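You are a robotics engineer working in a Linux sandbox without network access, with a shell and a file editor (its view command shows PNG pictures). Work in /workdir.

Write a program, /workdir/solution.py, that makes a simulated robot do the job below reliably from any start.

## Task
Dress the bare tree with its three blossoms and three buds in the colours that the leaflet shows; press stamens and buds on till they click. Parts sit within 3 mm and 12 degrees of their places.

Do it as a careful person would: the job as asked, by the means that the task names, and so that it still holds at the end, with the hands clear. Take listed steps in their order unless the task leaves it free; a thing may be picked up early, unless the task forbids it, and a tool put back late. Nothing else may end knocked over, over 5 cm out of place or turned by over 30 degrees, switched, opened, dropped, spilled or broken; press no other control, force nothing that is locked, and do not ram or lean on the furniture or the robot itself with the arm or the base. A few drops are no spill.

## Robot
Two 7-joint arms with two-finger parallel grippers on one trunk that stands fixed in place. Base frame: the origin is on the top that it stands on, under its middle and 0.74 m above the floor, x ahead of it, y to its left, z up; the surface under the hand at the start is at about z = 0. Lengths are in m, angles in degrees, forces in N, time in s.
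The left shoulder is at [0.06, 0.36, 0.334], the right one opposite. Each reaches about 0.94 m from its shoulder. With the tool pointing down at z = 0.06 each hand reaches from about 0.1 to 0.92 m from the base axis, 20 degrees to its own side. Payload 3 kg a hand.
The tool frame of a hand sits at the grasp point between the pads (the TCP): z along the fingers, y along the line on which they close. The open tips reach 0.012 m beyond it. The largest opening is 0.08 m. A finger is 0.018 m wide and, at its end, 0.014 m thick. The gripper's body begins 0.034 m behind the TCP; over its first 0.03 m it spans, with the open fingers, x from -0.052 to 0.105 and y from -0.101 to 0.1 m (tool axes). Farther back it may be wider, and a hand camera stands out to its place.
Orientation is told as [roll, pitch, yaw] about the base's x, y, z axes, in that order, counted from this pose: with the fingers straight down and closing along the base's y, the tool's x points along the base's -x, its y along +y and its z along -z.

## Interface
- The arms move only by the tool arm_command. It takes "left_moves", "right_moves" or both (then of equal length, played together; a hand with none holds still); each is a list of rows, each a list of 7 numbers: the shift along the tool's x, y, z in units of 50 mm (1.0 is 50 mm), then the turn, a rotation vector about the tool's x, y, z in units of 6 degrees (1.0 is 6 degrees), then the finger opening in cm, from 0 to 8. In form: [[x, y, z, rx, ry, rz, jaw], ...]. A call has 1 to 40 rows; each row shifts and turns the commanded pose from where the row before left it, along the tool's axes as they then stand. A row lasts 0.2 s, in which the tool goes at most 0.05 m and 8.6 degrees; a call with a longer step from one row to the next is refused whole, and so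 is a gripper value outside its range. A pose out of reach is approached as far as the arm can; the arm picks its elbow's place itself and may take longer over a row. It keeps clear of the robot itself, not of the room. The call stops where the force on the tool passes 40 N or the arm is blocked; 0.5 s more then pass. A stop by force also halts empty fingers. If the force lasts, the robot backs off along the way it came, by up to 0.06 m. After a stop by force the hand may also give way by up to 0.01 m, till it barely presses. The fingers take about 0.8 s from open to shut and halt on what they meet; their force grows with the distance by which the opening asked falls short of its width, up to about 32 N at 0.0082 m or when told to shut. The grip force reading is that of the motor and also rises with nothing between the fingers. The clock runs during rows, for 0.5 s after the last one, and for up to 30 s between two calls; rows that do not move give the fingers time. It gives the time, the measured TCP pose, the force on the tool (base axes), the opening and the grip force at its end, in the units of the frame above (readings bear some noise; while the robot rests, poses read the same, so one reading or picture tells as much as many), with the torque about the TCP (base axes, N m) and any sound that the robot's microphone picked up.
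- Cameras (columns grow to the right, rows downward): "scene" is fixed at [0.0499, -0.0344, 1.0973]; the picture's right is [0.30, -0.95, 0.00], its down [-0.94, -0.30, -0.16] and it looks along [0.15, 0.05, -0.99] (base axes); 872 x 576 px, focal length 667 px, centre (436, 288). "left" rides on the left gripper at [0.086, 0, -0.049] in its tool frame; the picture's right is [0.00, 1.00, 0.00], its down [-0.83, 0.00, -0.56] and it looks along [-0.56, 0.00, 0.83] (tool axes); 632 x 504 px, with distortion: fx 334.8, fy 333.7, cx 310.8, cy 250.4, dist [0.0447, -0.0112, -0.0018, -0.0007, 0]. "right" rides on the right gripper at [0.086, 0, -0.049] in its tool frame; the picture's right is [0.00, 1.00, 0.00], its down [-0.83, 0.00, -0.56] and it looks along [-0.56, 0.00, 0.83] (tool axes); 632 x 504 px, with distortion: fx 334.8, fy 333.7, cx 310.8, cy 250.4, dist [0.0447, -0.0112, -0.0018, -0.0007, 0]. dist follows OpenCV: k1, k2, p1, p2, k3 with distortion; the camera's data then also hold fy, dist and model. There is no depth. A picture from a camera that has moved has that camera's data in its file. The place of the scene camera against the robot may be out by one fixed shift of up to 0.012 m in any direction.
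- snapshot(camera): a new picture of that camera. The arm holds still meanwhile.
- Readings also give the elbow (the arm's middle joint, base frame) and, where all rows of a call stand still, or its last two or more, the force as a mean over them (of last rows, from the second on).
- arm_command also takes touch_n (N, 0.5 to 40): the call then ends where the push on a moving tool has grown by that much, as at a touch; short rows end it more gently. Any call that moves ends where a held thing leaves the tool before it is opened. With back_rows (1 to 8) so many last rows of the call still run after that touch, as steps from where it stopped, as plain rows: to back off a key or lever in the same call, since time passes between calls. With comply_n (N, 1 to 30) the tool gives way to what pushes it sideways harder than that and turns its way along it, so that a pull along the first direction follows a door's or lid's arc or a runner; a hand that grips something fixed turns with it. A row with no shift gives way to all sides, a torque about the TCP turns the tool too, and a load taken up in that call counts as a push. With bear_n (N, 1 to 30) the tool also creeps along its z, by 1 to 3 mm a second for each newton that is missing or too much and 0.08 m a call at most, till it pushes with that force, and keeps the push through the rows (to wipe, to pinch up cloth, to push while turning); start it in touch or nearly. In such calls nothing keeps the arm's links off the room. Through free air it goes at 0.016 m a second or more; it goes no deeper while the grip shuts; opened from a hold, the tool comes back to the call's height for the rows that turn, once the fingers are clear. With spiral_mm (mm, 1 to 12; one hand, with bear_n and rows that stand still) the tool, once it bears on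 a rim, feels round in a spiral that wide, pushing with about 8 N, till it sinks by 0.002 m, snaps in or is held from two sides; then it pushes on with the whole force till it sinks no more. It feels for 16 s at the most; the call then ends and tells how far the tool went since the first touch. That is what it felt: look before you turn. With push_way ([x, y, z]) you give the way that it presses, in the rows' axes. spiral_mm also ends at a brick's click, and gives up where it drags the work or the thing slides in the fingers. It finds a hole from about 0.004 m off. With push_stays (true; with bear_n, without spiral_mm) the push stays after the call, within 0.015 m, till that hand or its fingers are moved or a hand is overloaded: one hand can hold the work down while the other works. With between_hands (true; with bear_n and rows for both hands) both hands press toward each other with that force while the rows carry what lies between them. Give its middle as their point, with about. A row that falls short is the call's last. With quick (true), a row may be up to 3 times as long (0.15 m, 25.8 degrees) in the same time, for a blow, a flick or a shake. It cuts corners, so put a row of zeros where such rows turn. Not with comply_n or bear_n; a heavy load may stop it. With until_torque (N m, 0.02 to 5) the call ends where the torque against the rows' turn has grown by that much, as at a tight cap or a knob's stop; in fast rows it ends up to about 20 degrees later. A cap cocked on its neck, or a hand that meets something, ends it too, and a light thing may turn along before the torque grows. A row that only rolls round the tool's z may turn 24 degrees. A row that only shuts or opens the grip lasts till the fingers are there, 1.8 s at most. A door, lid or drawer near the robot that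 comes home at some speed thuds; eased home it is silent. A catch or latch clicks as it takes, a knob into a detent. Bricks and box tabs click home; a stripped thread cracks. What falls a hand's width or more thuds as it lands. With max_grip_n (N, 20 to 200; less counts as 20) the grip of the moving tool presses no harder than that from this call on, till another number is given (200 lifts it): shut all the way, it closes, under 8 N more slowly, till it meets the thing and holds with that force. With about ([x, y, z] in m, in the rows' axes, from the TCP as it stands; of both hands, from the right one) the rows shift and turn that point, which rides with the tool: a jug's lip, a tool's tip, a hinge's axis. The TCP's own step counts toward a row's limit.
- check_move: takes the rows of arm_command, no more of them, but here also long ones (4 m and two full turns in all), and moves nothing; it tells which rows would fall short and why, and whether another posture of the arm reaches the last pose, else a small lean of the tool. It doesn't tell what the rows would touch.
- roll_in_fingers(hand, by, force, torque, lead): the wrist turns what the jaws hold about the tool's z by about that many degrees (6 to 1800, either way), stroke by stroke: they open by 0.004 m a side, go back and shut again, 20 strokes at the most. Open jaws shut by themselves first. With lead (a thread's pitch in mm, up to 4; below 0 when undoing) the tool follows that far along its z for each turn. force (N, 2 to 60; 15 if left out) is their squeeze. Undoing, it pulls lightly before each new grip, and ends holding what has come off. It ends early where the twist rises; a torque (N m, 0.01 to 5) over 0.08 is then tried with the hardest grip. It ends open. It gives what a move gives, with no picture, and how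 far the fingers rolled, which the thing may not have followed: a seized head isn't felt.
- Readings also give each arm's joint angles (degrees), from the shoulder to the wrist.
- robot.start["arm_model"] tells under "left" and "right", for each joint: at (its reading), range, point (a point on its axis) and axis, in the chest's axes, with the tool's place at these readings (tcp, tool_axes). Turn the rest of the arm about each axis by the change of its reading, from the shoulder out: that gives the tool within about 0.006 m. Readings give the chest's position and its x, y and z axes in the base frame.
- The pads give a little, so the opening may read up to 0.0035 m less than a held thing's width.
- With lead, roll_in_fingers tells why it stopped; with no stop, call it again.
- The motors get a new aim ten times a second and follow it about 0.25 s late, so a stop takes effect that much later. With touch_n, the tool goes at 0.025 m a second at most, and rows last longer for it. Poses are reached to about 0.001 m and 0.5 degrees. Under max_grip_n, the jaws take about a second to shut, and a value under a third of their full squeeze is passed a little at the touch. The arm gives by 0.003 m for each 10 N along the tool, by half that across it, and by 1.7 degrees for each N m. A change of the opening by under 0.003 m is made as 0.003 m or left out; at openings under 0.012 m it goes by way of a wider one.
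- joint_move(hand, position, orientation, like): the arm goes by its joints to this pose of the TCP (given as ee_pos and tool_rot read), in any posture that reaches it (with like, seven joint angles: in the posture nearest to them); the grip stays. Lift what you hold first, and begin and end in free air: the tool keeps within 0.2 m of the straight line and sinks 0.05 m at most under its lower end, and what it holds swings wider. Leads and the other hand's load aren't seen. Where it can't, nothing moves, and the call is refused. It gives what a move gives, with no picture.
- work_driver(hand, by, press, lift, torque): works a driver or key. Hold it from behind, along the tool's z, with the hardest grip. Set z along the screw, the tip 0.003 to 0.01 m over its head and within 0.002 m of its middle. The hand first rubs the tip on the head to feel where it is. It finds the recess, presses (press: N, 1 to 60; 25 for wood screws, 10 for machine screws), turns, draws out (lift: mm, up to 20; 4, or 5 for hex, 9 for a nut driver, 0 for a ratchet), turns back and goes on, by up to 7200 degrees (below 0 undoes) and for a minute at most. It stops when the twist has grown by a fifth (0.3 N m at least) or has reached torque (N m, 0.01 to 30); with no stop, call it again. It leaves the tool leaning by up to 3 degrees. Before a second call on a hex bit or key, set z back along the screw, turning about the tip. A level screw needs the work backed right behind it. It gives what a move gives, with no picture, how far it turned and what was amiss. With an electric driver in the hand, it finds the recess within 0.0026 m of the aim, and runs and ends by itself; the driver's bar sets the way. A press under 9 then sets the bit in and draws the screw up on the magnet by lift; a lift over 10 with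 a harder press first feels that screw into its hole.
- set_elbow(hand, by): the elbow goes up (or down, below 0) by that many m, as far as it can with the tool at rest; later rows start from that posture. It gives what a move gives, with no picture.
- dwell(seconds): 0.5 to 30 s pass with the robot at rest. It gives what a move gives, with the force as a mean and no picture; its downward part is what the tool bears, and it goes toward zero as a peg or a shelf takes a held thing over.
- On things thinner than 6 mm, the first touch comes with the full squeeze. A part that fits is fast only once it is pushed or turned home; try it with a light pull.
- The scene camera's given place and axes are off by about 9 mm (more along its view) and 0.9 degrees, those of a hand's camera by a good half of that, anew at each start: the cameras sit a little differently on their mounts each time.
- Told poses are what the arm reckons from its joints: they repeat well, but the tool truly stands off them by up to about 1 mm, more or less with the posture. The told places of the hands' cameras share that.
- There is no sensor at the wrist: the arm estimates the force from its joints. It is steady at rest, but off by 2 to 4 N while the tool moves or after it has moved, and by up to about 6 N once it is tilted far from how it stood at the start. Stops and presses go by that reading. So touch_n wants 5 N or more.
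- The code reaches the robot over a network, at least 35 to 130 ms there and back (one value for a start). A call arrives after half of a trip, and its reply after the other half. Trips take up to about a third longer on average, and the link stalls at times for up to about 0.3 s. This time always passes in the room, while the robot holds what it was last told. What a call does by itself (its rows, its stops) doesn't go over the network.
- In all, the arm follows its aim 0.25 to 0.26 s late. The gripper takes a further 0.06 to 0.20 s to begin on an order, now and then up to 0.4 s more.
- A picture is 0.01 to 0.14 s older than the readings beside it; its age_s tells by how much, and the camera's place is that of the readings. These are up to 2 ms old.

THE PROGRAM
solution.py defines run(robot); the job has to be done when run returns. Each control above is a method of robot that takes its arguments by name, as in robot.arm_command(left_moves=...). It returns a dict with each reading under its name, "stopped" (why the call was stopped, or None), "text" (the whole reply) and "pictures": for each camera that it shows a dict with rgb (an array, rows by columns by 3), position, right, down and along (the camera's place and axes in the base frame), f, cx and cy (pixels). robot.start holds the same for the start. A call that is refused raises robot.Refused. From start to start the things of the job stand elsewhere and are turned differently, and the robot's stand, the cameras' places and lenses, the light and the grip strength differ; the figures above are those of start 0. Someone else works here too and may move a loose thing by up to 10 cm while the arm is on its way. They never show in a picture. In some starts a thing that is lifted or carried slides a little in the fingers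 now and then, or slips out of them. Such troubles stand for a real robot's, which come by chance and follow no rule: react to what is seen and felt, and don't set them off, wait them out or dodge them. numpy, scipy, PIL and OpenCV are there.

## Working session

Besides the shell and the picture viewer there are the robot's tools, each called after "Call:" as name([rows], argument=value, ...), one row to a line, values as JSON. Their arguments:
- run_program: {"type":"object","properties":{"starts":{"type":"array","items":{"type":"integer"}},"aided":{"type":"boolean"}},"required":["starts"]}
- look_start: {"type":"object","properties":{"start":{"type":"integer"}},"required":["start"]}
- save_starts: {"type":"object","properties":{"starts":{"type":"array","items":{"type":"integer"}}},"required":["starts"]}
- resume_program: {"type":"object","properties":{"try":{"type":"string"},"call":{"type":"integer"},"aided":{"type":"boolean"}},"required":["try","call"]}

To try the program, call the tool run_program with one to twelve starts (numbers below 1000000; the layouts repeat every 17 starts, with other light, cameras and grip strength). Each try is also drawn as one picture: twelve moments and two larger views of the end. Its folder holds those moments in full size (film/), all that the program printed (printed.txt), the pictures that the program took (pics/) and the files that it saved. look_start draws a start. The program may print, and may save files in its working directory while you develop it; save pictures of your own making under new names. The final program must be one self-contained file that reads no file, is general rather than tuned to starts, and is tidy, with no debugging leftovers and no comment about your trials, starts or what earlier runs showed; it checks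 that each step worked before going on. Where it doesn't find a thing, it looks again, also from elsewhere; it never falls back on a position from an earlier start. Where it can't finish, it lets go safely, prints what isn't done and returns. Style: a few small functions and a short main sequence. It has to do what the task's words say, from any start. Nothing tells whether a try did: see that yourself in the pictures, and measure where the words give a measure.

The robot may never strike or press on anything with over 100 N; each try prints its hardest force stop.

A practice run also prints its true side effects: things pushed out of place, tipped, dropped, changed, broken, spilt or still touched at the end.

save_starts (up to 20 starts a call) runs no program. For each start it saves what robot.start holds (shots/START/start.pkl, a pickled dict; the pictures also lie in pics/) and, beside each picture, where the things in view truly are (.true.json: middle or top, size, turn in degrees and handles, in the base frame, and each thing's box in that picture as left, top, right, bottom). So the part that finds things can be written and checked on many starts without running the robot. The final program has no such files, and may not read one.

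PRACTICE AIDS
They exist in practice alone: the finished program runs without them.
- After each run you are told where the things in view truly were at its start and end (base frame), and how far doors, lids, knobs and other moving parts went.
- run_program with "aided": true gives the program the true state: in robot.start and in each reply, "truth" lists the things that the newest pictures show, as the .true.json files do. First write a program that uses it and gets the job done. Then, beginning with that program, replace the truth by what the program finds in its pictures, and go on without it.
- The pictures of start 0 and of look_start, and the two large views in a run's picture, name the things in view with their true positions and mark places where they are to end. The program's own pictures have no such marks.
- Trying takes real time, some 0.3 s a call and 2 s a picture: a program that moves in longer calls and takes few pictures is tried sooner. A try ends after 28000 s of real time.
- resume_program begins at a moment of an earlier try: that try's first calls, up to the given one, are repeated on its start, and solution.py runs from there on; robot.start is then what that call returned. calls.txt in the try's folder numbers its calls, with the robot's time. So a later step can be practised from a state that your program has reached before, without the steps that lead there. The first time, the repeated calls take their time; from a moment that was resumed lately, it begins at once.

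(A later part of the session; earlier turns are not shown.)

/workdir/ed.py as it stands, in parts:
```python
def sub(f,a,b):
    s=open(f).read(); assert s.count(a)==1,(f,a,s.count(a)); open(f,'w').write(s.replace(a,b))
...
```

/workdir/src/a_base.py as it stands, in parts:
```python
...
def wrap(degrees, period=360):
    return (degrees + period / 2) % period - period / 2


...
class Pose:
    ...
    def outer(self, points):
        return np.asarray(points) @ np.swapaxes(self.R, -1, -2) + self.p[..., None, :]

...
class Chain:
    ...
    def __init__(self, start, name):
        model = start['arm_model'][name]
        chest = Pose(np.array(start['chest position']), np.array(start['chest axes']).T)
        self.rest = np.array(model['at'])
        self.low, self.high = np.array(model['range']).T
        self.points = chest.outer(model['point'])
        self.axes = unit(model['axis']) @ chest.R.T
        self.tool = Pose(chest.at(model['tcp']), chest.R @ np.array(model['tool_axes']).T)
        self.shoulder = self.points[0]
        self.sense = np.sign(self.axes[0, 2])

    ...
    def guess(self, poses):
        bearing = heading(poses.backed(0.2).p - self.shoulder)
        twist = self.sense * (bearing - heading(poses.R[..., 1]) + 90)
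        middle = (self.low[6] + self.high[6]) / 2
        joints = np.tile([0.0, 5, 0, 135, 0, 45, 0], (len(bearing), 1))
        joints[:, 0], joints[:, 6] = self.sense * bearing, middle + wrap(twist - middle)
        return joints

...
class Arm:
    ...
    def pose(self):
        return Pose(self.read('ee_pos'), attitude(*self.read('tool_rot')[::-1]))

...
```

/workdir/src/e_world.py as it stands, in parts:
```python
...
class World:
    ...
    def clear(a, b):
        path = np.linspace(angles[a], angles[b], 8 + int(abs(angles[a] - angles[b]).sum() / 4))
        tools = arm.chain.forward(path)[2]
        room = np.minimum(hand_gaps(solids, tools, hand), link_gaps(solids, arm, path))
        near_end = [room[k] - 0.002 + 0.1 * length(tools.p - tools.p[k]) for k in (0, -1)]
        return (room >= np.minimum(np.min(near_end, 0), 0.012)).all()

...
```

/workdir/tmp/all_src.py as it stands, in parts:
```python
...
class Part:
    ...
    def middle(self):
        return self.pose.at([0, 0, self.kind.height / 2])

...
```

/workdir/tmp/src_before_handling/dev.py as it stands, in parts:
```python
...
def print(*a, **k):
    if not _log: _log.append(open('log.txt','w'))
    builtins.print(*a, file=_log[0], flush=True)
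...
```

```bash
cd /workdir && cat src/e_world.py src/f_look.py
```

```text
# ---------------------------------------------------------------- room to move

def spheres(radius, *values):
    places = table(*values)
    return np.c_[places, np.full(len(places), radius)]


HAND = np.concatenate([
    spheres(0.010, [-0.016, 0, 0.016], span(0.092, 0.0115), [-0.044]),
    spheres(0.032, [0], span(0.072, 0.024), [-0.075]),
    spheres(0.006, [-0.046], span(0.039, 0.013), [-0.051, -0.066, -0.084]),
    spheres(0.018, [0.096], [-0.008, 0.008], [-0.057, -0.07]),
    spheres(0.018, [0.05, 0.072], [0], [-0.078]),
    spheres(0.052, [0], [0], [-0.125, -0.165, -0.205, -0.25, -0.3])])
FINGER = np.concatenate([
    spheres(0.0005, span(0.0085, 0.0085), [0.0005, 0.007, 0.0135], [0.0115, 0.003, -0.006]),
    spheres(0.002, span(0.009, 0.009), [0.004, 0.013, 0.024], [-0.015, -0.026])])

FOREARM = np.array([(0, 0, 0.056), (0, 0.04, 0.054), (0, 0.082, 0.052), (0.06, 0.09, 0.04), (0.12, 0.085, 0.04),
                    (0.18, 0.05, 0.048), (0.23, 0, 0.06), (0.3, 0, 0.062), (0.37, 0, 0.062)])


def hand_spheres(jaw, load=None):
    """Spheres (x, y, z, radius) in the tool's frame that stand for the hand and what it holds."""
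    finger = FINGER + [0, jaw / 2, 0, 0]
    carried = load.pose.outer(load.kind.body[::4]) if load else np.zeros((0, 3))
    return np.concatenate([HAND, finger, finger * [1, -1, 1, 1], np.c_[carried, np.full(len(carried), 0.0005)]])


@dataclass
class Solid:
    """A box of these half sizes, widened in its x and y by a radius; gaps from it count `ease` times."""
    pose: Pose
    half: tuple
    radius: float = 0.0
    ease: float = 1.0

    def distance(self, points):
        out = np.maximum(abs(self.pose.inner(points)) - self.half, 0)
        return np.hypot(np.maximum(np.hypot(out[..., 0], out[..., 1]) - self.radius, 0), out[..., 2])


def rod(start, end, radius):
    start, end = np.asarray(start), np.asarray(end)
    return Solid(Pose((start + end) / 2, frame_along(unit(end - start))), (0, 0, length(end - start) / 2), radius)


def block(pose, low, high):
    return Solid(pose @ Pose(np.add(low, high) / 2, np.eye(3)), np.subtract(high, low) / 2)


def part_solid(part, margin=0.002):
    kind = part.kind
    if part.sure:
        return rod(part.pose.at([0, 0, -margin]), part.pose.at([0, 0, kind.height + margin]), kind.radius + margin)
    return rod(part.middle - 0.014 * UP, part.middle + 0.014 * UP, max(kind.radius, kind.height / 2) + 0.005)


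def gaps(solids, places, radii):
    """For each row of spheres, the least distance from the solids; 0.03 stands for plenty."""
    middles = places.mean(1)
    reach = (length(places - middles[:, None]) + radii).max(1) + 0.03
    least = np.full(len(places), 0.03)
    for solid in solids:
        near = np.flatnonzero(solid.distance(middles) < reach)
        if len(near):
            least[near] = np.minimum(least[near], solid.ease * (solid.distance(places[near]) - radii).min(1))
    return least


def hand_gaps(solids, tools, hand):
    return gaps(solids, tools.outer(hand[:, :3]), hand[:, 3])


def link_gaps(solids, arm, joints):
    """The same for the forearm and the elbow at these joint angles."""
    points, axes, _ = arm.chain.forward(joints)
    along, aside = arm.chain.sense * axes[:, None, 4], arm.chain.sense * axes[:, None, 5]
    places = points[:, None, 5] - FOREARM[:, :1] * along + FOREARM[:, 1:2] * aside
    return gaps(solids, np.concatenate([places, points[:, None, 3]], 1), np.r_[FOREARM[:, 2], 0.115])


SEATS = np.array([(-0.022, 0.092, 0.067), (-0.036, 0.004, 0.081), (-0.030, -0.084, 0.061),
                  (0.044, 0.058, 0.097), (0.040, -0.034, 0.109), (0.040, -0.108, 0.089)])
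PEGS = [(0.0024, 0.026)] * 3 + [(0.0033, 0.009)] * 3
ORIGIN = Pose(np.zeros(3), np.eye(3))


class World:
    """What is known of the table: loose parts, jobs done, and the poses of pot, board and leaflet."""

    def __init__(self, arms):
        self.arms, self.loose, self.done = arms, [], []
        self.pot = self.board = self.panel = None
        self.seats, self.marks = SEATS, []
        self.chance = np.random.default_rng(0)

    def floor(self):
        board = [block(self.board, -BOARD_HALF - 0.02 * UP, BOARD_HALF)] if self.board else []
        return [block(ORIGIN, [-2, -2, -1], [2, 2, 0])] + board

    def level(self, places, margin=0.0):
        """The height of the gravel, the board or the table at these places."""
        tops = ((self.pot, GRAVEL_HALF), (self.board, BOARD_HALF))
        return np.max([pose.p[2] * (abs(pose.inner(places)) < half + margin)[..., :2].all(-1) for pose, half in tops], 0)

    def leaflet(self):
        return block(self.panel @ Pose(np.zeros(3), PAGE), [-0.09, -0.088, -0.2], [0.245, 0.34, 0.002])

    def tree(self):
        solids = [block(self.pot, [-0.065, -0.128, -0.05], [0.065, 0.128, -0.002])]
        for seat, (radius, height) in zip(self.pot.outer(SEATS), PEGS):
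            solids += [rod(self.pot.at([0, 0, 0.015]), seat - 0.022 * UP, 0.014),
                       rod(seat - 0.03 * UP, seat - 0.004 * UP, 0.032)]
        return solids

    def dressing(self, but=None):
        """The pegs and what is on them."""
        solids = [rod(seat, seat + (height + 0.003) * UP, radius + 0.004)
                  for k, (seat, (radius, height)) in enumerate(zip(self.pot.outer(SEATS), PEGS)) if k != but]
        return solids + [part_solid(self.seated(job)) for job in self.done if job.peg != but]

    def seated(self, job, pot=None):
        """The job's part as it is to sit."""
        place = (pot or self.pot).at(self.seats[job.peg] + job.kind.rise * UP)
        return Part(job.kind, job.colour, Pose(place, np.eye(3)), True)

    def robot(self, arm):
        """The post between the arms, and the zones that the robot keeps this arm out of while the other is parked."""
        zones = []
        for other in self.arms:
            foot = other.chain.shoulder * [1, 1, 0]
            zones += [rod(foot, foot + 0.1 * UP, 0.1), rod(foot, foot + 0.42 * UP, 0.093),
                      block(Pose(foot, np.eye(3)), [-0.16, -0.1, 0], [0.03, 0.1, 0.1])]
            if other is not arm:
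                points = other.chain.forward(other.parked_joints)[0][0]
                zones += [rod(points[1], points[3], 0.11), rod(points[3], points[5], 0.13),
                          rod(foot + 0.2 * UP, foot + 0.42 * UP, 0.125),
                          block(other.parking, [-0.12, -0.12, -0.3], [0.13, 0.12, 0.03])]
        post = [rod([0, 0, 0], [0, 0, 0.14], 0.075), rod([0, 0, 0], [-0.05, 0, 1.0], 0.04)]
        return post + [replace(zone, ease=3) for zone in zones]

    def obstacles(self, arm, but=None):
        """All but the floor; `but` is a loose part or the number of a peg to leave out."""
        solids = self.robot(arm) + [part_solid(part) for part in self.loose if part is not but]
        solids += self.tree() + self.dressing(but) if self.pot else [block(ORIGIN, [0.1, -1, 0], [1, 1, 0.2])]
        solids.append(self.leaflet() if self.panel else block(ORIGIN, [0.54, -1, 0], [1, 1, 0.27]))
        back, side = self.board.p[:2] + [0.37, -0.65] if self.board else (0.68, -0.56)
        return solids + [block(ORIGIN, [back, -2, 0], [2, 2, 2]), block(ORIGIN, [-2, -2, 0], [2, side, 2]),
                         block(ORIGIN, [-2, -2, 0], [-0.1, 2, 0.35])]

    def rest(self, picture, pixel):
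        """Where a loose part seen at this pixel would lie, or None where none can be seen."""
        place = picture.on_level(pixel, self.pot.p[2] + 0.009)[0]
        for _ in range(2):
            place = picture.on_level(pixel, self.level(place) + 0.009)[0]
        off = place - self.board.p
        ray = np.linspace(place + 0.004 * UP, picture.camera.p, 80)
        dressed = [part_solid(self.seated(job), 0.008) for job in self.done]
        hidden = any(solid.distance(ray).min() == 0 for solid in [self.leaflet(), *dressed])
        return place if place[0] > -0.1 and off[0] < 0.39 and -0.68 < off[1] < 0.6 and not hidden else None


def reachable(world, arm, legs, jaw, load=None, but=None):
    """For options that each pass through the poses of `legs`, a list of stacks.

    Gives the least gap to the obstacles, below naught for an option that will not do, and the
    joint angles at the first pose.
    """
    obstacles, floor, hand = world.obstacles(arm, but), world.floor(), hand_spheres(jaw, load)
    room, joints = np.full(len(legs[0].p), 0.03), np.zeros((len(legs[0].p), 7))
    for tools in legs[::-1]:
        alive = np.flatnonzero(room > 0)
        grounded = hand_gaps(floor, tools[alive], hand_spheres(jaw)) < 0.0005
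        room[alive] = np.minimum(room[alive], np.where(grounded, -1, hand_gaps(obstacles, tools[alive], hand)))
    alive, angles = np.flatnonzero(room > 0), None
    for k, tools in enumerate(legs if len(alive) else []):
        angles, reached = arm.chain.solve(tools[alive], angles)
        relaxed = (abs(angles[:, 2]) < 45) & (abs(angles[:, 4]) < 105)
        room[alive] = np.minimum(room[alive], np.where(reached & relaxed, link_gaps(obstacles + floor, arm, angles), -1))
        joints[alive] = angles if k == 0 else joints[alive]
    for dead_end in arm.dead_ends:
        room[abs(joints - dead_end).max(1) < 12] = -1
    return room, joints


def waypoints(world, arm, ends):
    """Free poses above and between the two ends of a way, with their joint angles."""
    poses = [Pose(np.array([x, y * arm.side, 0.42]), attitude(0)) for x, y in ((0.42, 0.4), (0.45, 0.1))]
    for end, height in itertools.product(ends, (0.12, 0.18, 0.25, 0.33, 0.42)):
        out = (end.p - arm.chain.shoulder) * [1, 1, 0]
        place = end.p * [1, 1, 0] + unit(out) * max(0.34 - length(out), 0) + height * UP
        poses += [Pose(place, end.R)] if height > end.p[2] else []
        poses += [end.shifted(shift) for shift in world.chance.uniform([-0.1, -0.1, 0], [0.1, 0.1, 0.2], (4, 3))]
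    room, joints = reachable(world, arm, [stack(poses)], max(arm.jaw, arm.width), arm.load)
    return stack(poses)[room > 0.012], joints[room > 0.012]


def shortest_route(costs, clear):
    """The cheapest chain of clear steps from the last node but one to the last; empty if there is none."""
    checked = set()
    while True:
        route, onward = [len(costs) - 2], dijkstra(costs, indices=len(costs) - 1, return_predecessors=True)[1]
        while onward[route[-1]] >= 0:
            route.append(onward[route[-1]])
        fresh = [step for step in zip(route, route[1:]) if step not in checked]
        if not fresh:
            return route[1:]
        for a, b in fresh:
            checked.add((a, b))
            if not clear(a, b):
                costs[a, b] = costs[b, a] = np.inf


def travel(world, arm, goal, joints):
    """Take the hand to a pose by the shortest way through waypoints that touches nothing."""
    solids, hand = world.obstacles(arm) + world.floor(), hand_spheres(max(arm.jaw, arm.width), arm.load)
    poses, angles = waypoints(world, arm, [arm.pose, goal])
    angles = np.vstack([angles, arm.joints, joints])

    def clear(a, b):
        path = np.linspace(angles[a], angles[b], 8 + int(abs(angles[a] - angles[b]).sum() / 4))
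        tools = arm.chain.forward(path)[2]
        room = np.minimum(hand_gaps(solids, tools, hand), link_gaps(solids, arm, path))
        near_end = [room[k] - 0.002 + 0.1 * length(tools.p - tools.p[k]) for k in (0, -1)]
        return (room >= np.minimum(np.min(near_end, 0), 0.012)).all()

    route = shortest_route(length(angles[:, None] - angles) + 10, clear)
    if not route:
        arm.dead_ends.append(joints)
        raise Trouble(f'the {arm.name} arm finds no free way')
    if not all(arm.swing(goal if k == route[-1] else poses[k], angles[k]) for k in route):
        raise Trouble(f'the {arm.name} arm stopped on its way')


# ---------------------------------------------------------------- looking

SURVEY = (((0.40, 0.34), 0, 34), ((0.2, 0.41), 5, 50), ((0.36, 0.10), 0, 34), ((0.13, 0.17), -25, 56))
SHIFTS = ((0, 0), (0.06, -0.08), (0.03, 0.08))
GRAVEL_VIEWS = (((0, 0), -65, 0), ((0, 0), 0, 0), ((0, 0), 65, 0), ((0.04, -0.07), 0, 25), ((0.04, 0.07), 0, 25),
                ((-0.02, 0), 0, -18))


def visit(world, arm, pose):
    """Go to a pose if it is free and in reach; tells whether the hand is there."""
    room, joints = reachable(world, arm, [stack([pose])], arm.jaw, arm.load)
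    if room[0] > 0:
        go(world, arm, pose, joints[0])
    return room[0] > 0


def park(world, arm):
    if not arm.arrived(arm.parking):
        travel(world, arm, arm.parking, arm.parked_joints[0])


def go(world, arm, goal, joints):
    """Park the other arm, so that this one has the table to itself, and travel."""
    for other in world.arms:
        if other is not arm:
            park(world, other)
    travel(world, arm, goal, joints)


def survey(world, shift=(0, 0)):
    """Pictures of the whole table from high above, each with the arm that took it."""
    shots = []
    for arm in world.arms:
        for (x, y), yaw, pitch in SURVEY:
            target = np.array([x + shift[0], y * arm.side + shift[1], 0])
            if visit(world, arm, aimed_at(target, 0.41, attitude(yaw * arm.side, pitch))):
                shots.append((arm, arm.snap()))
    return shots


def developed(shots, only=None):
    return [arm.develop(shot) for arm, shot in shots if only in (None, arm)]


def find_tree(world):
    """Find pot and board, looking from elsewhere if need be; gives the pictures taken."""
    shots = []
    for shift in SHIFTS:
        shots += survey(world, shift)
        world.pot = find_pot(developed(shots))
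        if world.pot:
            world.board = find_board(developed(shots), world.pot)
            for arm in world.arms:
                arm.gains = grey_balance(developed(shots, arm), world.board)
            return shots
    raise Trouble('the tree is not to be seen')


def peg_bodies(peg):
    radius, height = PEGS[peg]
    return [turned_body([(radius, 0.002), (radius, height - 0.001), (radius - 0.0008, height)]),
            turned_body([(0.0039, -0.011), (0.0082, 0)])]


def study_tree(world, arm):
    """Calibrate this arm's camera on the gravel, and measure the pot and the pegs with it."""
    facing, pictures = heading(world.pot.p - arm.chain.shoulder) / 2, []
    for (x, y), yaw, pitch in GRAVEL_VIEWS:
        if visit(world, arm, Pose(world.pot.p + [x, y, 0.175], attitude(yaw + facing * (pitch <= 0), pitch))):
            pictures.append(arm.look())
    arm.mount, level = calibrate(pictures, world.pot)
    world.pot, support = fit_pot(pictures, Pose(np.r_[world.pot.p[:2], level], world.pot.R))
    fits = [fit_outline(pictures, peg_bodies(peg), greenness, 0.15, world.pot.moved(np.r_[seat, 0, 0, 0]),
                        [0.003] * 3 + [0] * 3, (5, 3, 2, 1.5)) for peg, seat in enumerate(SEATS)]
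    print('tree', arm.name, arm.mount, world.pot.p, heading(world.pot.R[:,0]), support, [round(s,2) for _, s in fits])
    if support < 0.3 or min(support for _, support in fits) < 0.15:
        raise Trouble('the pegs are not where the pot says')
    world.seats = world.pot.inner(np.array([pose.p for pose, _ in fits]))
    world.marks = [landmarks(picture, world.pot) for picture in pictures]
    return pictures


def viewpoints(world, arm, target):
    """Free poses from which this hand's camera sees the target, with their joints and how poor they are."""
    yaw, pitch, distance = table(range(0, 360, 20), (5, 20, 35, 50, 65), (0.17, 0.23, 0.32)).T
    tools = aimed_at(target, distance, attitude(yaw, pitch))
    room, joints = reachable(world, arm, [tools], 0.08)
    sight = np.linspace(target + 0.015 * UP, tools.at(CAMERA_AT), 24, axis=1)
    free = gaps(world.tree() + world.dressing() + world.robot(arm) + [world.leaflet()], sight, 0.0)
    good = (room > 0.012) & (free > 0.002)
    return tools[good], joints[good], (1000 * distance + 5000 * (0.03 - free) + abs(pitch - 35))[good]


def look_twice(world, target):
    """Two pictures of a place from different sides, by the hand on its side of the table if it can."""
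    for arm in sorted(world.arms, key=lambda arm: length(arm.chain.shoulder - target)):
        tools, joints, poor = viewpoints(world, arm, target)
        rays = tools.R @ CAMERA_LOOKS
        apart = angle(rays[:, None], rays)
        if (apart > 25).any():
            cost = (poor + 0.5 * length(joints - arm.joints))[:, None] + poor + 0.5 * length(joints[:, None] - joints)
            cost = cost + 10 * np.maximum(40 - apart, 0) + world.chance.uniform(0, 30, cost.shape)
            pictures = []
            for k in np.unravel_index(np.argmin(np.where(apart > 25, cost, np.inf)), cost.shape):
                go(world, arm, tools[k], joints[k])
                pictures.append(arm.look())
            return pictures
    raise Trouble('no hand can look there')


def read_leaflet(world):
    """The parts as they are to sit on the tree, each with its peg, in the leaflet's order."""
    for arm in sorted(world.arms, key=lambda arm: length(arm.pose.p - world.panel.p)):
        if visit(world, arm, aimed_at(world.panel.p, 0.24, attitude(heading(world.panel.R[:, 0])))):
            picture = arm.look()
            panel, support = fit_panel([picture], world.panel)
            if support > 0.6:
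                world.panel = panel
                return (printed_rings(picture, panel, LARGE) + printed_rings(picture, panel, SMALL)
                        + [Job(peg, STAMEN, 'yellow') for peg in (0, 1, 2)] + [Job(peg, BUD, 'pink') for peg in (3, 4, 5)])
    raise Trouble('the leaflet cannot be read')


def printed_rings(picture, panel, kind):
    """Which colour of ring of this size the leaflet's view from above shows on each blossom's peg."""
    page, redness = panel @ Pose(np.zeros(3), PAGE), []
    for seat in SEATS[:3]:
        middle = page @ Pose(PANEL_SCALE * seat * [1, 1, 0], np.eye(3))
        petals = picture.sample(circle(middle, PANEL_SCALE * (kind.radius - 0.0055))[None])
        redness.append(-np.median(blueness(petals)))
    return [Job(peg, kind, ('white', 'pink', 'red')[rank]) for peg, rank in enumerate(np.argsort(np.argsort(redness)))]


def gather(parts):
    """One part for each cluster of sightings: a measured one, else of the sort that most of them name."""
    found = []
    while parts:
        near = [part for part in parts if length(part.middle - parts[0].middle) < 0.022 - 0.008 * part.sure]
        found.append(max(near, key=lambda part: (part.sure, sum(str(part) == str(other) for other in near))))
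        parts = [part for part in parts if part not in near]
    return found


def list_loose(world, pictures):
    world.loose = gather([part for picture in pictures for part in sightings(picture, world.rest)])


def settled(world, part):
    """A part that seems to stand on a level top is set exactly upright on it."""
    place = part.pose.at(HUB_HEIGHT * UP)
    levels = world.level(circle(Pose(place, np.eye(3)), part.kind.profile[0][0]))
    if part.tilt < 15 and np.ptp(levels) == 0 and abs(place[2] - HUB_HEIGHT - levels[0]) < 0.003:
        return replace(part, pose=level_pose(*place[:2], levels[0]))
    return part


def inspect(world, part):
    """Look closely at where a part should lie, and put down what lies about there instead."""
    world.loose.remove(part)
    world.loose.append(replace(part, sure=False))
    pictures = look_twice(world, part.middle)
    first, second = (sightings(picture, world.rest) for picture in pictures)
    pairs = [(a, b) for a, b in itertools.product(first, second) if a.kind.family == b.kind.family
             and max(length(a.middle - part.middle), length(b.middle - part.middle)) < 0.07]
    measured = [settled(world, found) for pair in pairs if (found := measure(pictures, pair))]
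    world.loose = gather(measured + world.loose[:-1] + first + second)
```

```bash
cd /workdir && cat src/g_grip.py src/h_mount.py src/dev.py main.py
```

```text
# ---------------------------------------------------------------- taking parts and putting them down

PITCHES = np.array([-28, -14, 0, 13, 26, 39, 52])


@dataclass
class Grip:
    """A way to take a part, and how often that part will have to be put down before it goes on its peg."""
    arm: Arm
    tool: Pose
    joints: np.ndarray
    jaw: float
    widths: tuple
    load: Part
    regrips: int
    cost: float


def approach(tools):
    """Where the hand waits before it goes down to these poses."""
    return tools.shifted(0.05 * unit(UP - tools.axis))


def sunk(world, tools, hand):
    """How far the hand's lowest point would lie under the table, the board or the gravel."""
    places = tools.outer(hand[:, :3])
    return np.max(world.level(places, 0.003) + hand[:, 3] - places[..., 2], -1)


def tilts(axis):
    """The tilt of a held part with this axis in the tool's frame, for each of the PITCHES."""
    return angle(np.einsum('kij,...j->...ki', attitude(0, PITCHES), axis), UP)


def grips(world, arm, part, can_finish, neat, limit):
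    """This arm's ways to take the part at a cost under the limit.

    A neat grip goes squarely across the part; any other serves only to get it out of a tight place.
    """
    kind, lying = part.kind, part.kind.family != 'ring' and 45 < part.tilt < 135
    yaw, pitch, roll, slide = table(range(0, 360, 10), PITCHES, span(16, 8), [0] if neat else span(0.005, 0.005)).T
    yaw += heading(part.pose.axis)
    R = attitude(yaw, pitch, roll)
    skew = abs(angle(R[..., 1], part.pose.axis) - 90)
    axes = unit(part.pose.axis @ R * np.where(skew[:, None] < 55, [1, 0, 1], 1))
    lean, any_way = tilts(axes).min(-1), lying and not neat
    height = kind.height / 2 if any_way else kind.hold if part.tilt < 15 else kind.side_hold
    widths = 2 * kind.radius, np.hypot(2 * kind.profile[0][0], kind.height) if any_way else 2 * kind.radius
    jaw, contact = widths[1] + (0.014 if neat else 0.008), part.pose.at(height * UP)
    final = can_finish & neat & (part.tilt < 5) & (pitch == 0) & (roll == 0)
    regrips = np.where(final, 0, 1 + ((lean > kind.steady) | any_way))
    cost = (100 * regrips + 60 * (not neat) + 0.3 * abs(pitch) + 2 * abs(roll) + 3000 * abs(slide) + np.minimum(skew, 90 - skew)
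            + 0.5 * np.minimum(lean, 60) + 50 * length(contact - arm.chain.shoulder) + world.chance.uniform(0, 8, len(R)))
    chosen = np.flatnonzero(((skew < 25) | any_way) & (cost < limit))
    tools = Pose(contact + slide[:, None] * attitude(yaw)[..., 0], R)[chosen]
    lift = sunk(world, tools, np.vstack([hand_spheres(jaw), hand_spheres(widths[0])])) + 0.0015
    tools = tools.shifted(np.maximum(lift, 0)[:, None] * UP)
    bite = bite_of(tools, part, contact)
    room, joints = reachable(world, arm, [approach(tools), tools], jaw, but=part)
    cost = cost[chosen] + 10000 * np.maximum(0.012 - room, 0) + 40000 * np.maximum(0.005 - bite, 0)
    for k in np.flatnonzero((room > 0) & (bite > -0.001) & (cost < limit)):
        axis, tool = axes[chosen[k]], tools[k]
        held = Pose(tool.inner(contact) * [1, 0, 1] - height * axis, frame_along(axis))
        yield Grip(arm, tool, joints[k], jaw, widths, replace(part, pose=held), regrips[chosen[k]], cost[k])


def bite_of(tools, part, contact):
    """How far the fingertips reach below the two places where the pads will meet the part."""
    across = unit(np.cross(part.pose.axis, np.cross(tools.R[..., 1], part.pose.axis)) + 1e-9)
    tips = tools.outer([[-0.009, 0, TIP], [0.009, 0, TIP]])[..., 2].min(-1)
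    return contact[2] - tips - part.kind.radius * abs(across - tools.R[..., 1])[:, 2]


def best_grip(world, part, finishers, limits=(60, 190, np.inf)):
    """The best way to take the part, or None; `finishers` are the arms that reach its peg."""
    for limit in limits:
        options = [grip for arm, neat in itertools.product(world.arms, (True, False))
                   for grip in grips(world, arm, part, arm in finishers, neat, limit)]
        if options:
            return min(options, key=lambda grip: grip.cost)
    return None


def still_there(arm, part):
    """Look from just above; a ring whose hub faces away gets the benefit of the doubt."""
    picture = arm.look()
    if part.kind.family == 'ring' and angle(picture.camera.p - part.middle, part.pose.axis) > 50:
        return True
    pose, support = fit_part([picture], part.kind, Pose(part.middle, np.eye(3)), [part.pose], [0.002, 0.002, 0, 5, 5, 5])
    print('still there', part, np.round((pose.p - part.pose.p) * 1000, 1), round(support, 2))
    return support > 0.3 and length(pose.p - part.pose.p) < 0.004


def holding(arm):
    return arm.load is not None and arm.width > 0.008


def take(world, part, grip):
    """Grip the part and lift it."""
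    arm, above = grip.arm, approach(grip.tool)
    arm.set_jaw(grip.jaw)
    go(world, arm, above, grip.joints)
    part.sure = False
    if not still_there(arm, part):
        raise Trouble(f'the {part} has moved')
    reached = arm.glide(grip.tool, 0.005, touch_n=8)
    if reached:
        arm.set_jaw(0)
    if not reached or not grip.widths[0] - 0.0055 < arm.width < grip.widths[1] + 0.003:
        arm.set_jaw(grip.jaw)
        arm.glide(above)
        raise Trouble(f'the fingers missed the {part}')
    world.loose.remove(part)
    arm.load = replace(grip.load, pose=grip.load.pose.shifted(grip.tool.R.T @ (grip.tool.p - arm.pose.p) * [1, 0, 1]))
    if not arm.glide(above) or not holding(arm):
        raise Trouble(f'the {part} did not come up')


def free_spots(world, arm):
    """Level places on the board and the table with room around them, and how much of it."""
    places = table(span(0.2, 0.04) + 0.4, span(0.44, 0.04) + world.pot.p[1], [0])
    levels = world.level(places[:, None] + 0.04 * table([-1, 1], [-1, 1], [0]))
    places[:, 2] = levels[:, 0]
    room = np.min([solid.distance(places) for solid in world.obstacles(arm)], 0)
    good = (np.ptp(levels, axis=1) == 0) & (room > 0.055)
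    return places[good], room[good]


def landing(load, tool, level):
    """The part as it will rest once the fingers have opened at this pose."""
    part, kind = replace(load, pose=tool @ load.pose), load.kind
    if part.tilt <= kind.steady or kind.family == 'ring':
        return replace(part, pose=level_pose(*part.pose.p[:2], level))
    return replace(part, pose=standing(kind, np.r_[part.middle[:2], level + kind.radius], unit(part.pose.axis * [1, 1, 0])))


def ways_down(world, arm):
    """Poses at which the hand can let go of its load, best first, with their joints and the level under them."""
    lean, (spots, space) = tilts(arm.load.pose.axis), free_spots(world, arm)
    stands = lean.min() <= arm.load.kind.steady or arm.load.kind.family == 'ring'
    unrest = lean + 0.05 * abs(PITCHES) if stands else abs(lean - 90) + 0.05 * abs(PITCHES)
    spot, yaw = table(range(len(spots)), range(0, 360, 30)).T
    spots, space = spots[spot.astype(int)], space[spot.astype(int)]
    tools = Pose(spots, attitude(yaw, PITCHES[unrest.argmin()]))
    lift = sunk(world, tools, hand_spheres(arm.width, arm.load)) + 0.001
    tools = tools.shifted(lift[:, None] * UP)
    room, joints = reachable(world, arm, [approach(tools), tools], arm.width + 0.014, arm.load)
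    cost = (200 * length(spots - arm.pose.p) + 0.1 * length(joints - arm.joints) + 3000 * (0.03 - room)
            + 600 * np.maximum(0.11 - space, 0) + world.chance.uniform(0, 10, len(yaw)))
    return [(tools[k], joints[k], spots[k, 2]) for k in np.argsort(cost) if room[k] > 0.004 and lift[k] < lift.min() + 0.001]


def best_way_down(world, arm, finishers):
    """The way down after which the part is best placed for the next grip."""
    tried = []
    for tool, joints, level in ways_down(world, arm):
        part = landing(arm.load, tool, level)
        alike = [other for *_, other in tried if length(other.middle - part.middle) < 0.07
                 and angle(other.pose.axis, part.pose.axis) < 40]
        if not alike:
            wanted = 50 if part.tilt < 45 else 165
            grip = best_grip(world, part, finishers, [wanted + 30])
            tried.append((grip.cost if grip else np.inf, tool, joints, part))
            if tried[-1][0] < wanted or len(tried) > 24:
                break
    if not tried:
        raise Trouble('there is no room to put a part down')
    return min(tried, key=lambda way: way[0])[1:]


def let_go(arm, away, slack=0.014):
    arm.set_jaw(min(arm.width + slack, 0.08))
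    arm.load = None
    arm.glide(away)


def put_down(world, arm, finishers):
    """Put the held part on a free spot, upright if the grip allows it."""
    tool, joints, part = best_way_down(world, arm, finishers)
    go(world, arm, approach(tool), joints)
    arm.glide(tool.shifted(0.006 * UP), 0.005, touch_n=6)
    if not holding(arm) or arm.pose.p[2] > tool.p[2] + 0.012:
        arm.glide(approach(tool))
        raise Trouble(f'the {part} did not get down to its spot')
    arm.glide(tool.shifted(-0.0015 * UP), 0.0015, touch_n=5)
    let_go(arm, approach(tool))
    world.loose.append(replace(part, sure=False))


# ---------------------------------------------------------------- putting parts on the tree

def stroke(job):
    """How far a part travels from the tip of its peg to its place."""
    return PEGS[job.peg][1] - job.kind.rise


def headroom(job):
    """How far over its place a part is let go, where the blossom leaves the fingers no room."""
    return 0.006 * (job.kind is SMALL)


def ways_to_peg(world, arm, job):
    """Free poses over the job's peg from which this hand can go straight down, best first, with their joints."""
    yaws = np.arange(0, 360, 10)
    home = world.seated(job).pose.at((job.kind.hold + headroom(job)) * UP)
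    tools = Pose(np.tile(home, (len(yaws), 1)), attitude(yaws))
    above = tools.shifted((stroke(job) + 0.03) * UP)
    room, joints = reachable(world, arm, [above, tools], 2 * job.kind.radius + 0.012, but=job.peg)
    strain = np.maximum(25 - np.minimum(joints - arm.chain.low, arm.chain.high - joints), 0).sum(1)
    cost = 5000 * np.maximum(0.015 - room, 0) + strain + 0.1 * length(joints - arm.joints) + world.chance.uniform(0, 8, len(yaws))
    return [(above[k], joints[k]) for k in np.argsort(cost) if room[k] > 0.001]


def in_fingers(arm, picture):
    """The held part's pose in the tool's frame, as the picture shows it."""
    tool, load = arm.pose, arm.load
    pose, support = fit_part([picture], load.kind, tool, [tool @ load.pose], [0.001, 0.001, 0.001, 1, 3, 0])
    held = tool.inverse @ pose
    print('in fingers', load, 'was', np.round(load.pose.p * 1000, 1), 'is', np.round(held.p * 1000, 1), np.round(np.degrees(held.axis[:2]), 1), round(support, 2))
    if support < 0.25 or angle(held.axis, -UP) > 15:
        raise Trouble(f'the {load} has slipped in the fingers')
    return held


def aim_at_peg(world, arm, job):
    """The tool pose that sets the held part in its place, from one picture of both the part and the tree."""
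    picture = arm.look()
    pot = track(picture, world.pot, world.marks)
    print('track', np.round((pot.p - world.pot.p) * 1000, 1), np.round(Rotation.from_matrix(world.pot.R.T @ pot.R).as_rotvec(degrees=True), 2))
    if length(pot.p - world.pot.p) > 0.005:
        world.pot = level_pose(*pot.p[:2], world.pot.p[2], heading(pot.R[:, 0]))
        raise Trouble('the tree has moved')
    held = in_fingers(arm, picture)
    arm.load = replace(arm.load, pose=held)
    R = frame_along(arm.aim.R @ held.axis).T @ arm.aim.R
    return Pose(world.seated(job, pot).pose.p - R @ held.p, R)


def thread(arm, job, home):
    """Bring the part down over the tip of its peg, feeling round for it if it lands beside it."""
    tip = home.shifted(stroke(job) * UP)
    if not arm.glide(tip.shifted(0.004 * UP), 0.005, touch_n=6):
        raise Trouble(f'something is in the way of the {job}')
    print('  off', np.round((arm.pose.p - tip.p) * 1000, 1))
    arm.glide(tip.shifted(-0.006 * UP), 0.001, touch_n=5)
    print('  depth', np.round((arm.pose.p - tip.p) * 1000, 1), arm.read('ft_force'))
    if arm.pose.p[2] > tip.p[2] - 0.003 and holding(arm):
        arm.command([np.zeros(6)] * 3, tip, bear_n=8, spiral_mm=3)
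        print('  spiral', arm.state['text'][:400])
        arm.aim = arm.pose
    if arm.pose.p[2] > tip.p[2] - 0.003 or not holding(arm):
        raise Trouble(f'the {job} does not find its way')


def slide_home(arm, job, home):
    """Lower a ring along its peg."""
    goal = Pose(np.r_[arm.aim.p[:2], home.p[2] + headroom(job)], home.R)
    arm.glide(goal, 0.002, touch_n=6)
    print('  slid', np.round((arm.pose.p - goal.p) * 1000, 1), arm.read('ft_force'))
    if arm.pose.p[2] > goal.p[2] + 0.003:
        raise Trouble(f'the {job} sticks')


def press_home(arm, job, home, idle):
    """Press a stamen or a bud down, a little harder each time, till it clicks."""
    while arm.push - idle < 30 and arm.aim.p[2] > home.p[2] - 0.012 and holding(arm):
        goal = arm.aim.shifted(-0.0015 * UP)
        arm.glide(goal)
        print('  press', np.round((arm.pose.p - home.p) * 1000, 1), arm.read('ft_force'), arm.state['heard'])
        if 'click' in str(arm.state['heard']):
            arm.glide(Pose(np.r_[goal.p[:2], arm.pose.p[2]], goal.R))
            return
        if arm.state['stopped']:
            break
        arm.aim = goal
    raise Trouble(f'the {job} does not click')


def mount(world, arm, job):
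    """Put the part that this hand holds upright on its peg."""
    above, joints = ways_to_peg(world, arm, job)[0]
    go(world, arm, above, joints)
    home, idle = aim_at_peg(world, arm, job), arm.push
    try:
        thread(arm, job, home)
        if job.kind.family == 'ring':
            slide_home(arm, job, home)
            in_fingers(arm, arm.look())
        else:
            press_home(arm, job, home, idle)
    except Trouble:
        arm.glide(Pose(np.r_[arm.pose.p[:2], above.p[2]], arm.aim.R), 0.005)
        raise
    let_go(arm, Pose(np.r_[arm.aim.p[:2], above.p[2]], arm.aim.R), 0.012)
    arm.look()




import pickle, time
np.set_printoptions(suppress=True, precision=4, linewidth=200)
import builtins
_log=[]
def print(*a, **k):
    if not _log: _log.append(open('log.txt','w'))
    builtins.print(*a, file=_log[0], flush=True)
class Spy:
    def __init__(s, robot):
        s.r = robot; s.start = robot.start; s.Refused = robot.Refused; s.D = []; s.n = 0; s.last = robot.start; s.tag=''; s.truth=robot.start.get('truth')
    def __getattr__(s, name):
        f = getattr(s.r, name)
        def call(**kw):
            try: o = f(**kw)
            except s.Refused as e:
                s.n += 1; print(f'   [{s.n}] REFUSED', name, str(e)[:200], {k: np.round(v, 3).tolist() if k != 'hand' else v for k, v in kw.items() if 'moves' not in k}); raise
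            s.n += 1
            if name == 'snapshot':
                h = kw['camera']; s.truth = o.get('truth')
                s.D.append(dict(n=s.n, h=h, pic=o['pictures'][h], truth=o.get('truth'), tag=s.tag, state={k: v for k, v in s.last.items() if k not in ('pictures', 'text', 'truth', 'arm_model')}))
            elif 't' in o:
                s.last = o
                h = kw.get('hand') or ('left' if 'left_moves' in kw else 'right')
                extra = ''
                if name == 'joint_move':
                    extra = f"err {np.linalg.norm(np.array(o[h+'_ee_pos'])-kw['position'])*1000:.1f} dq {np.abs(np.array(o[h+'_joint angles'])-kw['like']).max():.1f} J {np.round(o[h+'_joint angles']).astype(int).tolist()}"
                print(f"   [{s.n}] t={o['t']} {name[:5]} {h} {o[h+'_ee_pos']} {o[h+'_tool_rot']} F{o[h+'_ft_force']} w={o[h+'_width']} {extra} {(o['stopped'] or '')[:90]} {'HEARD '+str(o['heard']) if 'heard' in o else ''}")
            return o
        return call
    def save(s): pickle.dump(s.D, open('D.pkl', 'wb'))
# ---------------------------------------------------------------- the job

def set_up(world):
    """Find the tree, the leaflet and the parts; gives the jobs."""
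    for arm in world.arms:
        arm.glide(arm.aim.shifted((0.4 - arm.aim.p[2]) * UP), 0.04)
    shots = find_tree(world)
    close = [picture for arm in world.arms[::-1] for picture in study_tree(world, arm)]
    world.board = find_board(developed(shots), world.pot)
    world.panel = find_panel(developed(shots) + close, world.pot)
    list_loose(world, developed(shots))
    return read_leaflet(world)


def locate(world, job):
    """A measured loose part for the job, looking closely and searching afresh as needed."""
    shifts = list(SHIFTS)
    for _ in range(12):
        fitting = [part for part in world.loose if job.fits(part)]
        doubtful = [part for part in world.loose if not part.sure and part.kind.family == job.kind.family]
        part = min(fitting, key=lambda part: (part.tilt > 10, length(part.middle - world.arms[0].pose.p * 0 - world.pot.p)), default=None)
        if part and part.sure:
            return part
        if part:
            inspect(world, part)
        elif shifts:
            list_loose(world, developed(survey(world, shifts.pop(0))))
        elif doubtful:
            inspect(world, doubtful[0])
    raise Trouble(f'no {job.colour} {job.kind.name} is to be found')


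def dress(world, job):
    """Get one part on its peg; tells whether that worked."""
    finishers = [arm for arm in world.arms if ways_to_peg(world, arm, job)]
    print('JOB', job, [arm.name for arm in finishers])
    for _ in range(10):
        try:
            for arm in filter(holding, world.arms):
                put_down(world, arm, finishers)
            for arm in world.arms:
                arm.load = None
            part = locate(world, job)
            grip = best_grip(world, part, finishers)
            if not grip:
                part.sure = False
                raise Trouble(f'no hand can take the {part}')
            print('GRIP', part, part.pose.p, part.pose.axis, grip.arm.name, 'regrips', grip.regrips, 'cost', round(grip.cost))
            take(world, part, grip)
            if grip.regrips == 0:
                mount(world, grip.arm, job)
                world.done.append(job)
                return True
        except Trouble as trouble:
            print(f'TROUBLE {trouble}; trying again')
    return False


def run(robot):
    robot = Spy(robot)
    state = dict(robot.start)
    world = World([Arm(robot, name, state) for name in ('left', 'right')])
    try:
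        jobs = set_up(world)
        print([str(p) for p in world.loose])
        for job in jobs:
            robot.tag = str(job)
            print('RESULT', job, dress(world, job))
        for arm in world.arms:
            park(world, arm)
    finally:
        robot.save()
```

```bash
cd /workdir && cat plan_test.py lib.py ed.py show.py mont.py; ls runs; ls runs/015; ls shots/0 shots/0/pics
```

```text
from lib import *
import sys,time
class Fake:
    class Refused(Exception): pass
    def __init__(s,n):
        s.start=pickle.load(open(f'shots/{n%17}/start.pkl','rb')); s.moves=0
    def joint_move(s,hand,position,orientation,like):
        s.moves+=1
        return {'stopped':None,hand+'_ee_pos':position,hand+'_tool_rot':orientation,hand+'_joint angles':like}
def layout(s,seed=0):
    r=Fake(s); st=dict(r.start); w=World([Arm(r,n,st) for n in('left','right')]); T=LAY[s]
    lf=np.array([t for t in T if 'leaflet' in t['name']][0]['centre']); b=np.array(([t['centre'] for t in T if 'board' in t['name']]+[{12:[.35,-.03,0],13:[.3,.02,0],14:[.35,.07,0]}.get(s)])[0])
    lf0=np.array([t for t in LAY[0] if 'leaflet' in t['name']][0]['centre'])
    w.board=level_pose(*b[:2],0.009); w.pot=level_pose(b[0]-0.03,b[1],0.046); w.panel=Pose(W[17]['panel'][0]-lf0+lf,np.eye(3))
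    rng=np.random.default_rng(seed+s)
    for t in T:
        if t['name'] in KIND:
            k=KIND[t['name']]; ax=true_axis(t)
            if k.family=='ring' and t['tilt']>5:
                off=np.array(t['centre'])-b; e=abs(off[:2])-BOARD_HALF[:2]; i=e.argmax(); d=np.zeros(3); d[i]=np.sign(off[i]); ax=UP*np.cos(np.radians(t['tilt']))+d*np.sin(np.radians(t['tilt']))
            elif t['tilt']==90 and seed: ax=turn(UP,rng.uniform(0,360))@ax
            w.loose.append(Part(k,'x',standing(k,np.array(t['centre']),ax),True))
    for a in w.arms: a.swing(a.parking,a.parked_joints[0])
    return r,w
import lib
G=lib.__dict__; orig=G['travel']
def tv(world,arm,goal,joints):
    try: orig(world,arm,goal,joints)
    except Trouble as e:
        obs=world.obstacles(arm)+world.floor(); hand=hand_spheres(max(arm.jaw,arm.width),arm.load)
        for nm,q,told in(('from',arm.joints,arm.pose),('to  ',joints,goal)):
            pts,_,t=arm.chain.forward(q[None])
            H=np.array([hand_gaps([o],t,hand)[0] for o in obs]); L=np.array([link_gaps([o],arm,q[None])[0] for o in obs])
            print('  ',arm.name,nm,np.round(told.p,3),np.round(Rotation.from_matrix(told.R@TOOL_DOWN).as_euler('xyz',degrees=True)).astype(int),np.round(q).astype(int),f'hand {H.min()*1000:.0f}',np.round(obs[H.argmin()].pose.p,2),f'link {L.min()*1000:.0f}',np.round(obs[L.argmin()].pose.p,2))
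        raise
G['travel']=tv
if __name__=='__main__':
  for s in map(int,sys.argv[2:]):
    r,w=layout(s,int(sys.argv[1])); t0=time.time(); out=[]
    for job in [Job(p,k,'x') for k in(LARGE,SMALL,STAMEN) for p in range(3)]+[Job(p,BUD,'x') for p in(3,4,5)]:
        fin=[a for a in w.arms if ways_to_peg(w,a,job)]
        part=[p for p in w.loose if p.kind is job.kind][0]; line=f"{job.kind.name[:2]}{job.peg}[{''.join(a.name[0] for a in fin)}]"
        for a in w.arms: a.dead_ends=[]
        for it in range(6):
            try:
                for a in w.arms: a.snap=lambda:None; a.look=lambda:None; a.jaw=0.04; a.state[a.name+'_width']=0.04
                look_twice(w,part.middle)
                g=best_grip(w,part,fin)
                if not g: line+=f' NOGRIP{part.middle}'; w.loose.remove(part); break
                a=g.arm; line+=f' {a.name[0]}{g.cost:.0f}'
                a.jaw=g.jaw; go(w,a,approach(g.tool),g.joints); w.loose.remove(part); a.load=g.load; a.jaw=0; a.state[a.name+'_width']=g.widths[0]
                if g.regrips==0:
                    go(w,a,*ways_to_peg(w,a,job)[0]); a.load=None; break
                tool,j,part=best_way_down(w,a,fin); go(w,a,approach(tool),j); a.load=None; w.loose.append(part)
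            except Trouble as e:
                line+=f' TROUBLE {e} {part.middle}'
                if part not in w.loose: w.loose.append(part)
                for a in w.arms: a.load=None
        if part in w.loose: w.loose.remove(part); line+=' FAILED'
        w.done.append(job); out.append(line)
    print(s,f'{time.time()-t0:.0f}s',r.moves,' | '.join(out),flush=True)
import glob,pickle,os
src=''.join(open(f).read()+'\n' for f in sorted(glob.glob('src/[a-z]_*.py')))
exec(compile(src,'all_src','exec'))
open('tmp/all_src.py','w').write(src)
from mont import mont
np.set_printoptions(suppress=True, precision=4, linewidth=200)
def runs(pat='runs/00[89]*'):
    for f in sorted(glob.glob(pat+'/D.pkl')):
        D=pickle.load(open(f,'rb')); s=int(f.split('start')[1].split('/')[0])
        yield s,D
LAY=pickle.load(open('tmp/layouts.pkl','rb'))
def draw(p,pose,bodies,half=40,scale=3,col=(255,255,0),centre=None):
    uv=p.project(pose.p if centre is None else centre); M=np.array([[scale,0,scale*(half-uv[0])],[0,scale,scale*(half-uv[1])]])
    im=cv2.warpAffine(np.clip(p.rgb[...,::-1]*1.3,0,255).astype(np.uint8),M,(2*half*scale,)*2,flags=cv2.INTER_CUBIC)
    for b in bodies:
        pts,_=outline(p,pose.outer(b))
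        for q in p.project(pts)@M[:,:2].T+M[:,2]:
            x,y=np.round(q).astype(int)
            if 0<=x<len(im) and 0<=y<len(im): im[y,x]=col
    return im
C=pickle.load(open('tmp/C.pkl','rb')); W=pickle.load(open('tmp/W.pkl','rb'))
def pic(s,d): return Picture(d['pic'],C[s,d['h']][0],W[s]['g'][d['h']])
def scatter(groups,lim,size=700):
    im=np.full((size,size,3),255,np.uint8)
    P=lambda x,y:(int((x-lim[0])/(lim[1]-lim[0])*size),int((lim[3]-y)/(lim[3]-lim[2])*size))
    for v in np.arange(-3,3,0.1 if lim[1]-lim[0]<1.6 else 0.5):
        cv2.line(im,P(v,-9),P(v,9),(225,)*3); cv2.line(im,P(-9,v),P(9,v),(225,)*3)
        cv2.putText(im,f'{v:.1f}',(P(v,0)[0],size-3),0,0.35,(0,0,0)); cv2.putText(im,f'{v:.1f}',(0,P(0,v)[1]),0,0.35,(0,0,0))
    for pts,col,r in groups:
        for x,y in pts: cv2.circle(im,P(x,y),r,col,-1)
    return im
class FakeRobot:
    def __init__(s,n): s.start=pickle.load(open(f'shots/{n%17}/start.pkl','rb'))
def fake_world(s):
    r=FakeRobot(s); st=dict(r.start); w=World([Arm(r,n,st) for n in('left','right')])
    T=LAY[s%17]
    if s in W: w.pot=Pose(*C[s,'left'][1:]); w.board=Pose(*W[s]['board']); w.panel=Pose(*W[s]['panel'])
    return w
KIND={'large petal ring':LARGE,'small petal ring':SMALL,'stamen':STAMEN,'flower bud':BUD}
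def closeups(pat='runs/01[12]*'):
    for f in sorted(glob.glob(pat+'/cal.pkl')):
        c=pickle.load(open(f,'rb')); D=pickle.load(open(f.replace('cal.pkl','D.pkl'),'rb')); s=int(f.split('start')[1].split('/')[0])
        w=fake_world(s)
        for k in('pot','board','panel'): setattr(w,k,Pose(*c[k]))
        for tag in sorted({d['tag'] for d in D if d['tag'].startswith('part')}):
            dd=[d for d in D if d['tag']==tag]
            if len(dd)<2: continue
            P=[Picture(d['pic'],*c['m'][d['h']]) for d in dd]
            aim=P[0].on_level(P[0].middle,0.015)[0]
            t=min([t for d in dd for t in d['truth'] if t['name'] in KIND],key=lambda t:length(aim-t['centre']))
            yield s,w,P,t
def true_axis(t): return turn(UP,t['yaw'])@turn([1,0,0],t['tilt'])@UP
def sub(f,a,b):
    s=open(f).read(); assert s.count(a)==1,(f,a,s.count(a)); open(f,'w').write(s.replace(a,b))
def between(f,a,b,new):
    s=open(f).read(); i=s.index(a); k=s.index(b,i) if b else len(s); open(f,'w').write(s[:i]+new+s[k:])
import sys,pickle,cv2,numpy as np
from mont import mont
D=pickle.load(open(sys.argv[1]+'/D.pkl','rb')); idx=eval(sys.argv[2])
mont([cv2.putText(D[i]['pic']['rgb'][200:,150:480,::-1].copy(),f"{i} {D[i]['name']}",(5,20),0,0.6,(0,255,255),1) for i in idx],'tmp/a.png',int(sys.argv[3]))
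import sys,cv2,numpy as np
def mont(files,out,cols=2,scale=1.0):
    ims=[cv2.imread(f) if isinstance(f,str) else f for f in files]
    h=max(i.shape[0] for i in ims); w=max(i.shape[1] for i in ims)
    ims=[cv2.copyMakeBorder(i,0,h-i.shape[0],0,w-i.shape[1],0) for i in ims]
    while len(ims)%cols: ims.append(ims[0]*0)
    m=np.vstack([np.hstack(ims[j:j+cols]) for j in range(0,len(ims),cols)])
    if scale!=1: m=cv2.resize(m,None,fx=scale,fy=scale,interpolation=cv2.INTER_AREA if scale<1 else cv2.INTER_CUBIC)
    cv2.imwrite(out,m)
if __name__=='__main__':
    mont(sys.argv[4:],sys.argv[1],int(sys.argv[2]),float(sys.argv[3]))
002_start1
003_start0
004_start0
005_start0
006_start0
007_start0
008_start17
008_start23
009_start103
009_start121
009_start139
009_start157
009_start175
009_start194
009_start212
009_start230
009_start248
010_start21
011_start21
012_start27
012_start31
012_start37
012_start40
012_start43
013_start21
014_start0
015_start0
shots/0:
pics
start.pkl

shots/0/pics:
000_left.json
000_left.png
000_left.true.json
000_right.json
000_right.png
000_right.true.json
000_scene.json
000_scene.png
000_scene.true.jsonls: cannot access 'runs/015': No such file or directory
```

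View /workdir/start0/pics/000_scene.png

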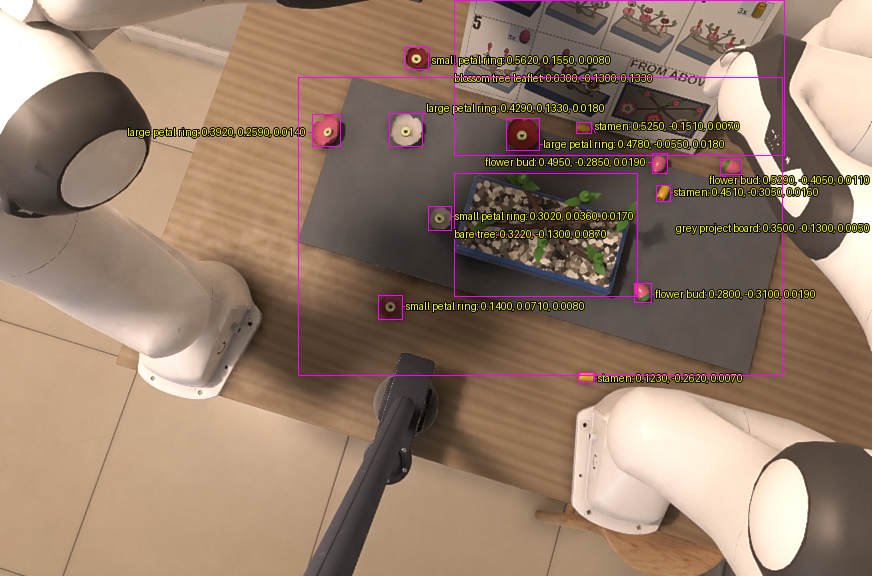

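```bash
cd /workdir && python - <<'E'
from ed import *
sub('src/e_world.py',"""        relaxed = (abs(angles[:, 2]) < 45) & (abs(angles[:, 4]) < 105)
""","""        relaxed = (abs(angles[:, 2]) < 45) & (abs(angles[:, 4]) < 105) & (abs(angles[:, 6] - arm.chain.middle[6]) < 151.5)
""")
sub('src/a_base.py',"""        self.points = chest.outer(model['point'])
""","""        self.middle = (self.low + self.high) / 2
        self.points = chest.outer(model['point'])
""")
sub('src/a_base.py',"""        middle = (self.low[6] + self.high[6]) / 2
""","")
sub('src/a_base.py',"self.sense * bearing, middle + wrap(twist - middle)","self.sense * bearing, self.middle[6] + wrap(twist - self.middle[6])")
sub('main.py',"""    print('JOB', job,""","""    for arm in world.arms:
        arm.dead_ends.clear()
    print('JOB', job,""")
sub('main.py',"part.middle - world.arms[0].pose.p * 0 - world.pot.p","part.middle - world.pot.p")
E
bash mk.sh main.py; (OMP_NUM_THREADS=1 python plan_test.py 0 5 8 10 14 16 > tmp/pt1.txt 2>&1 &)
```

```text
1561 solution.py
```

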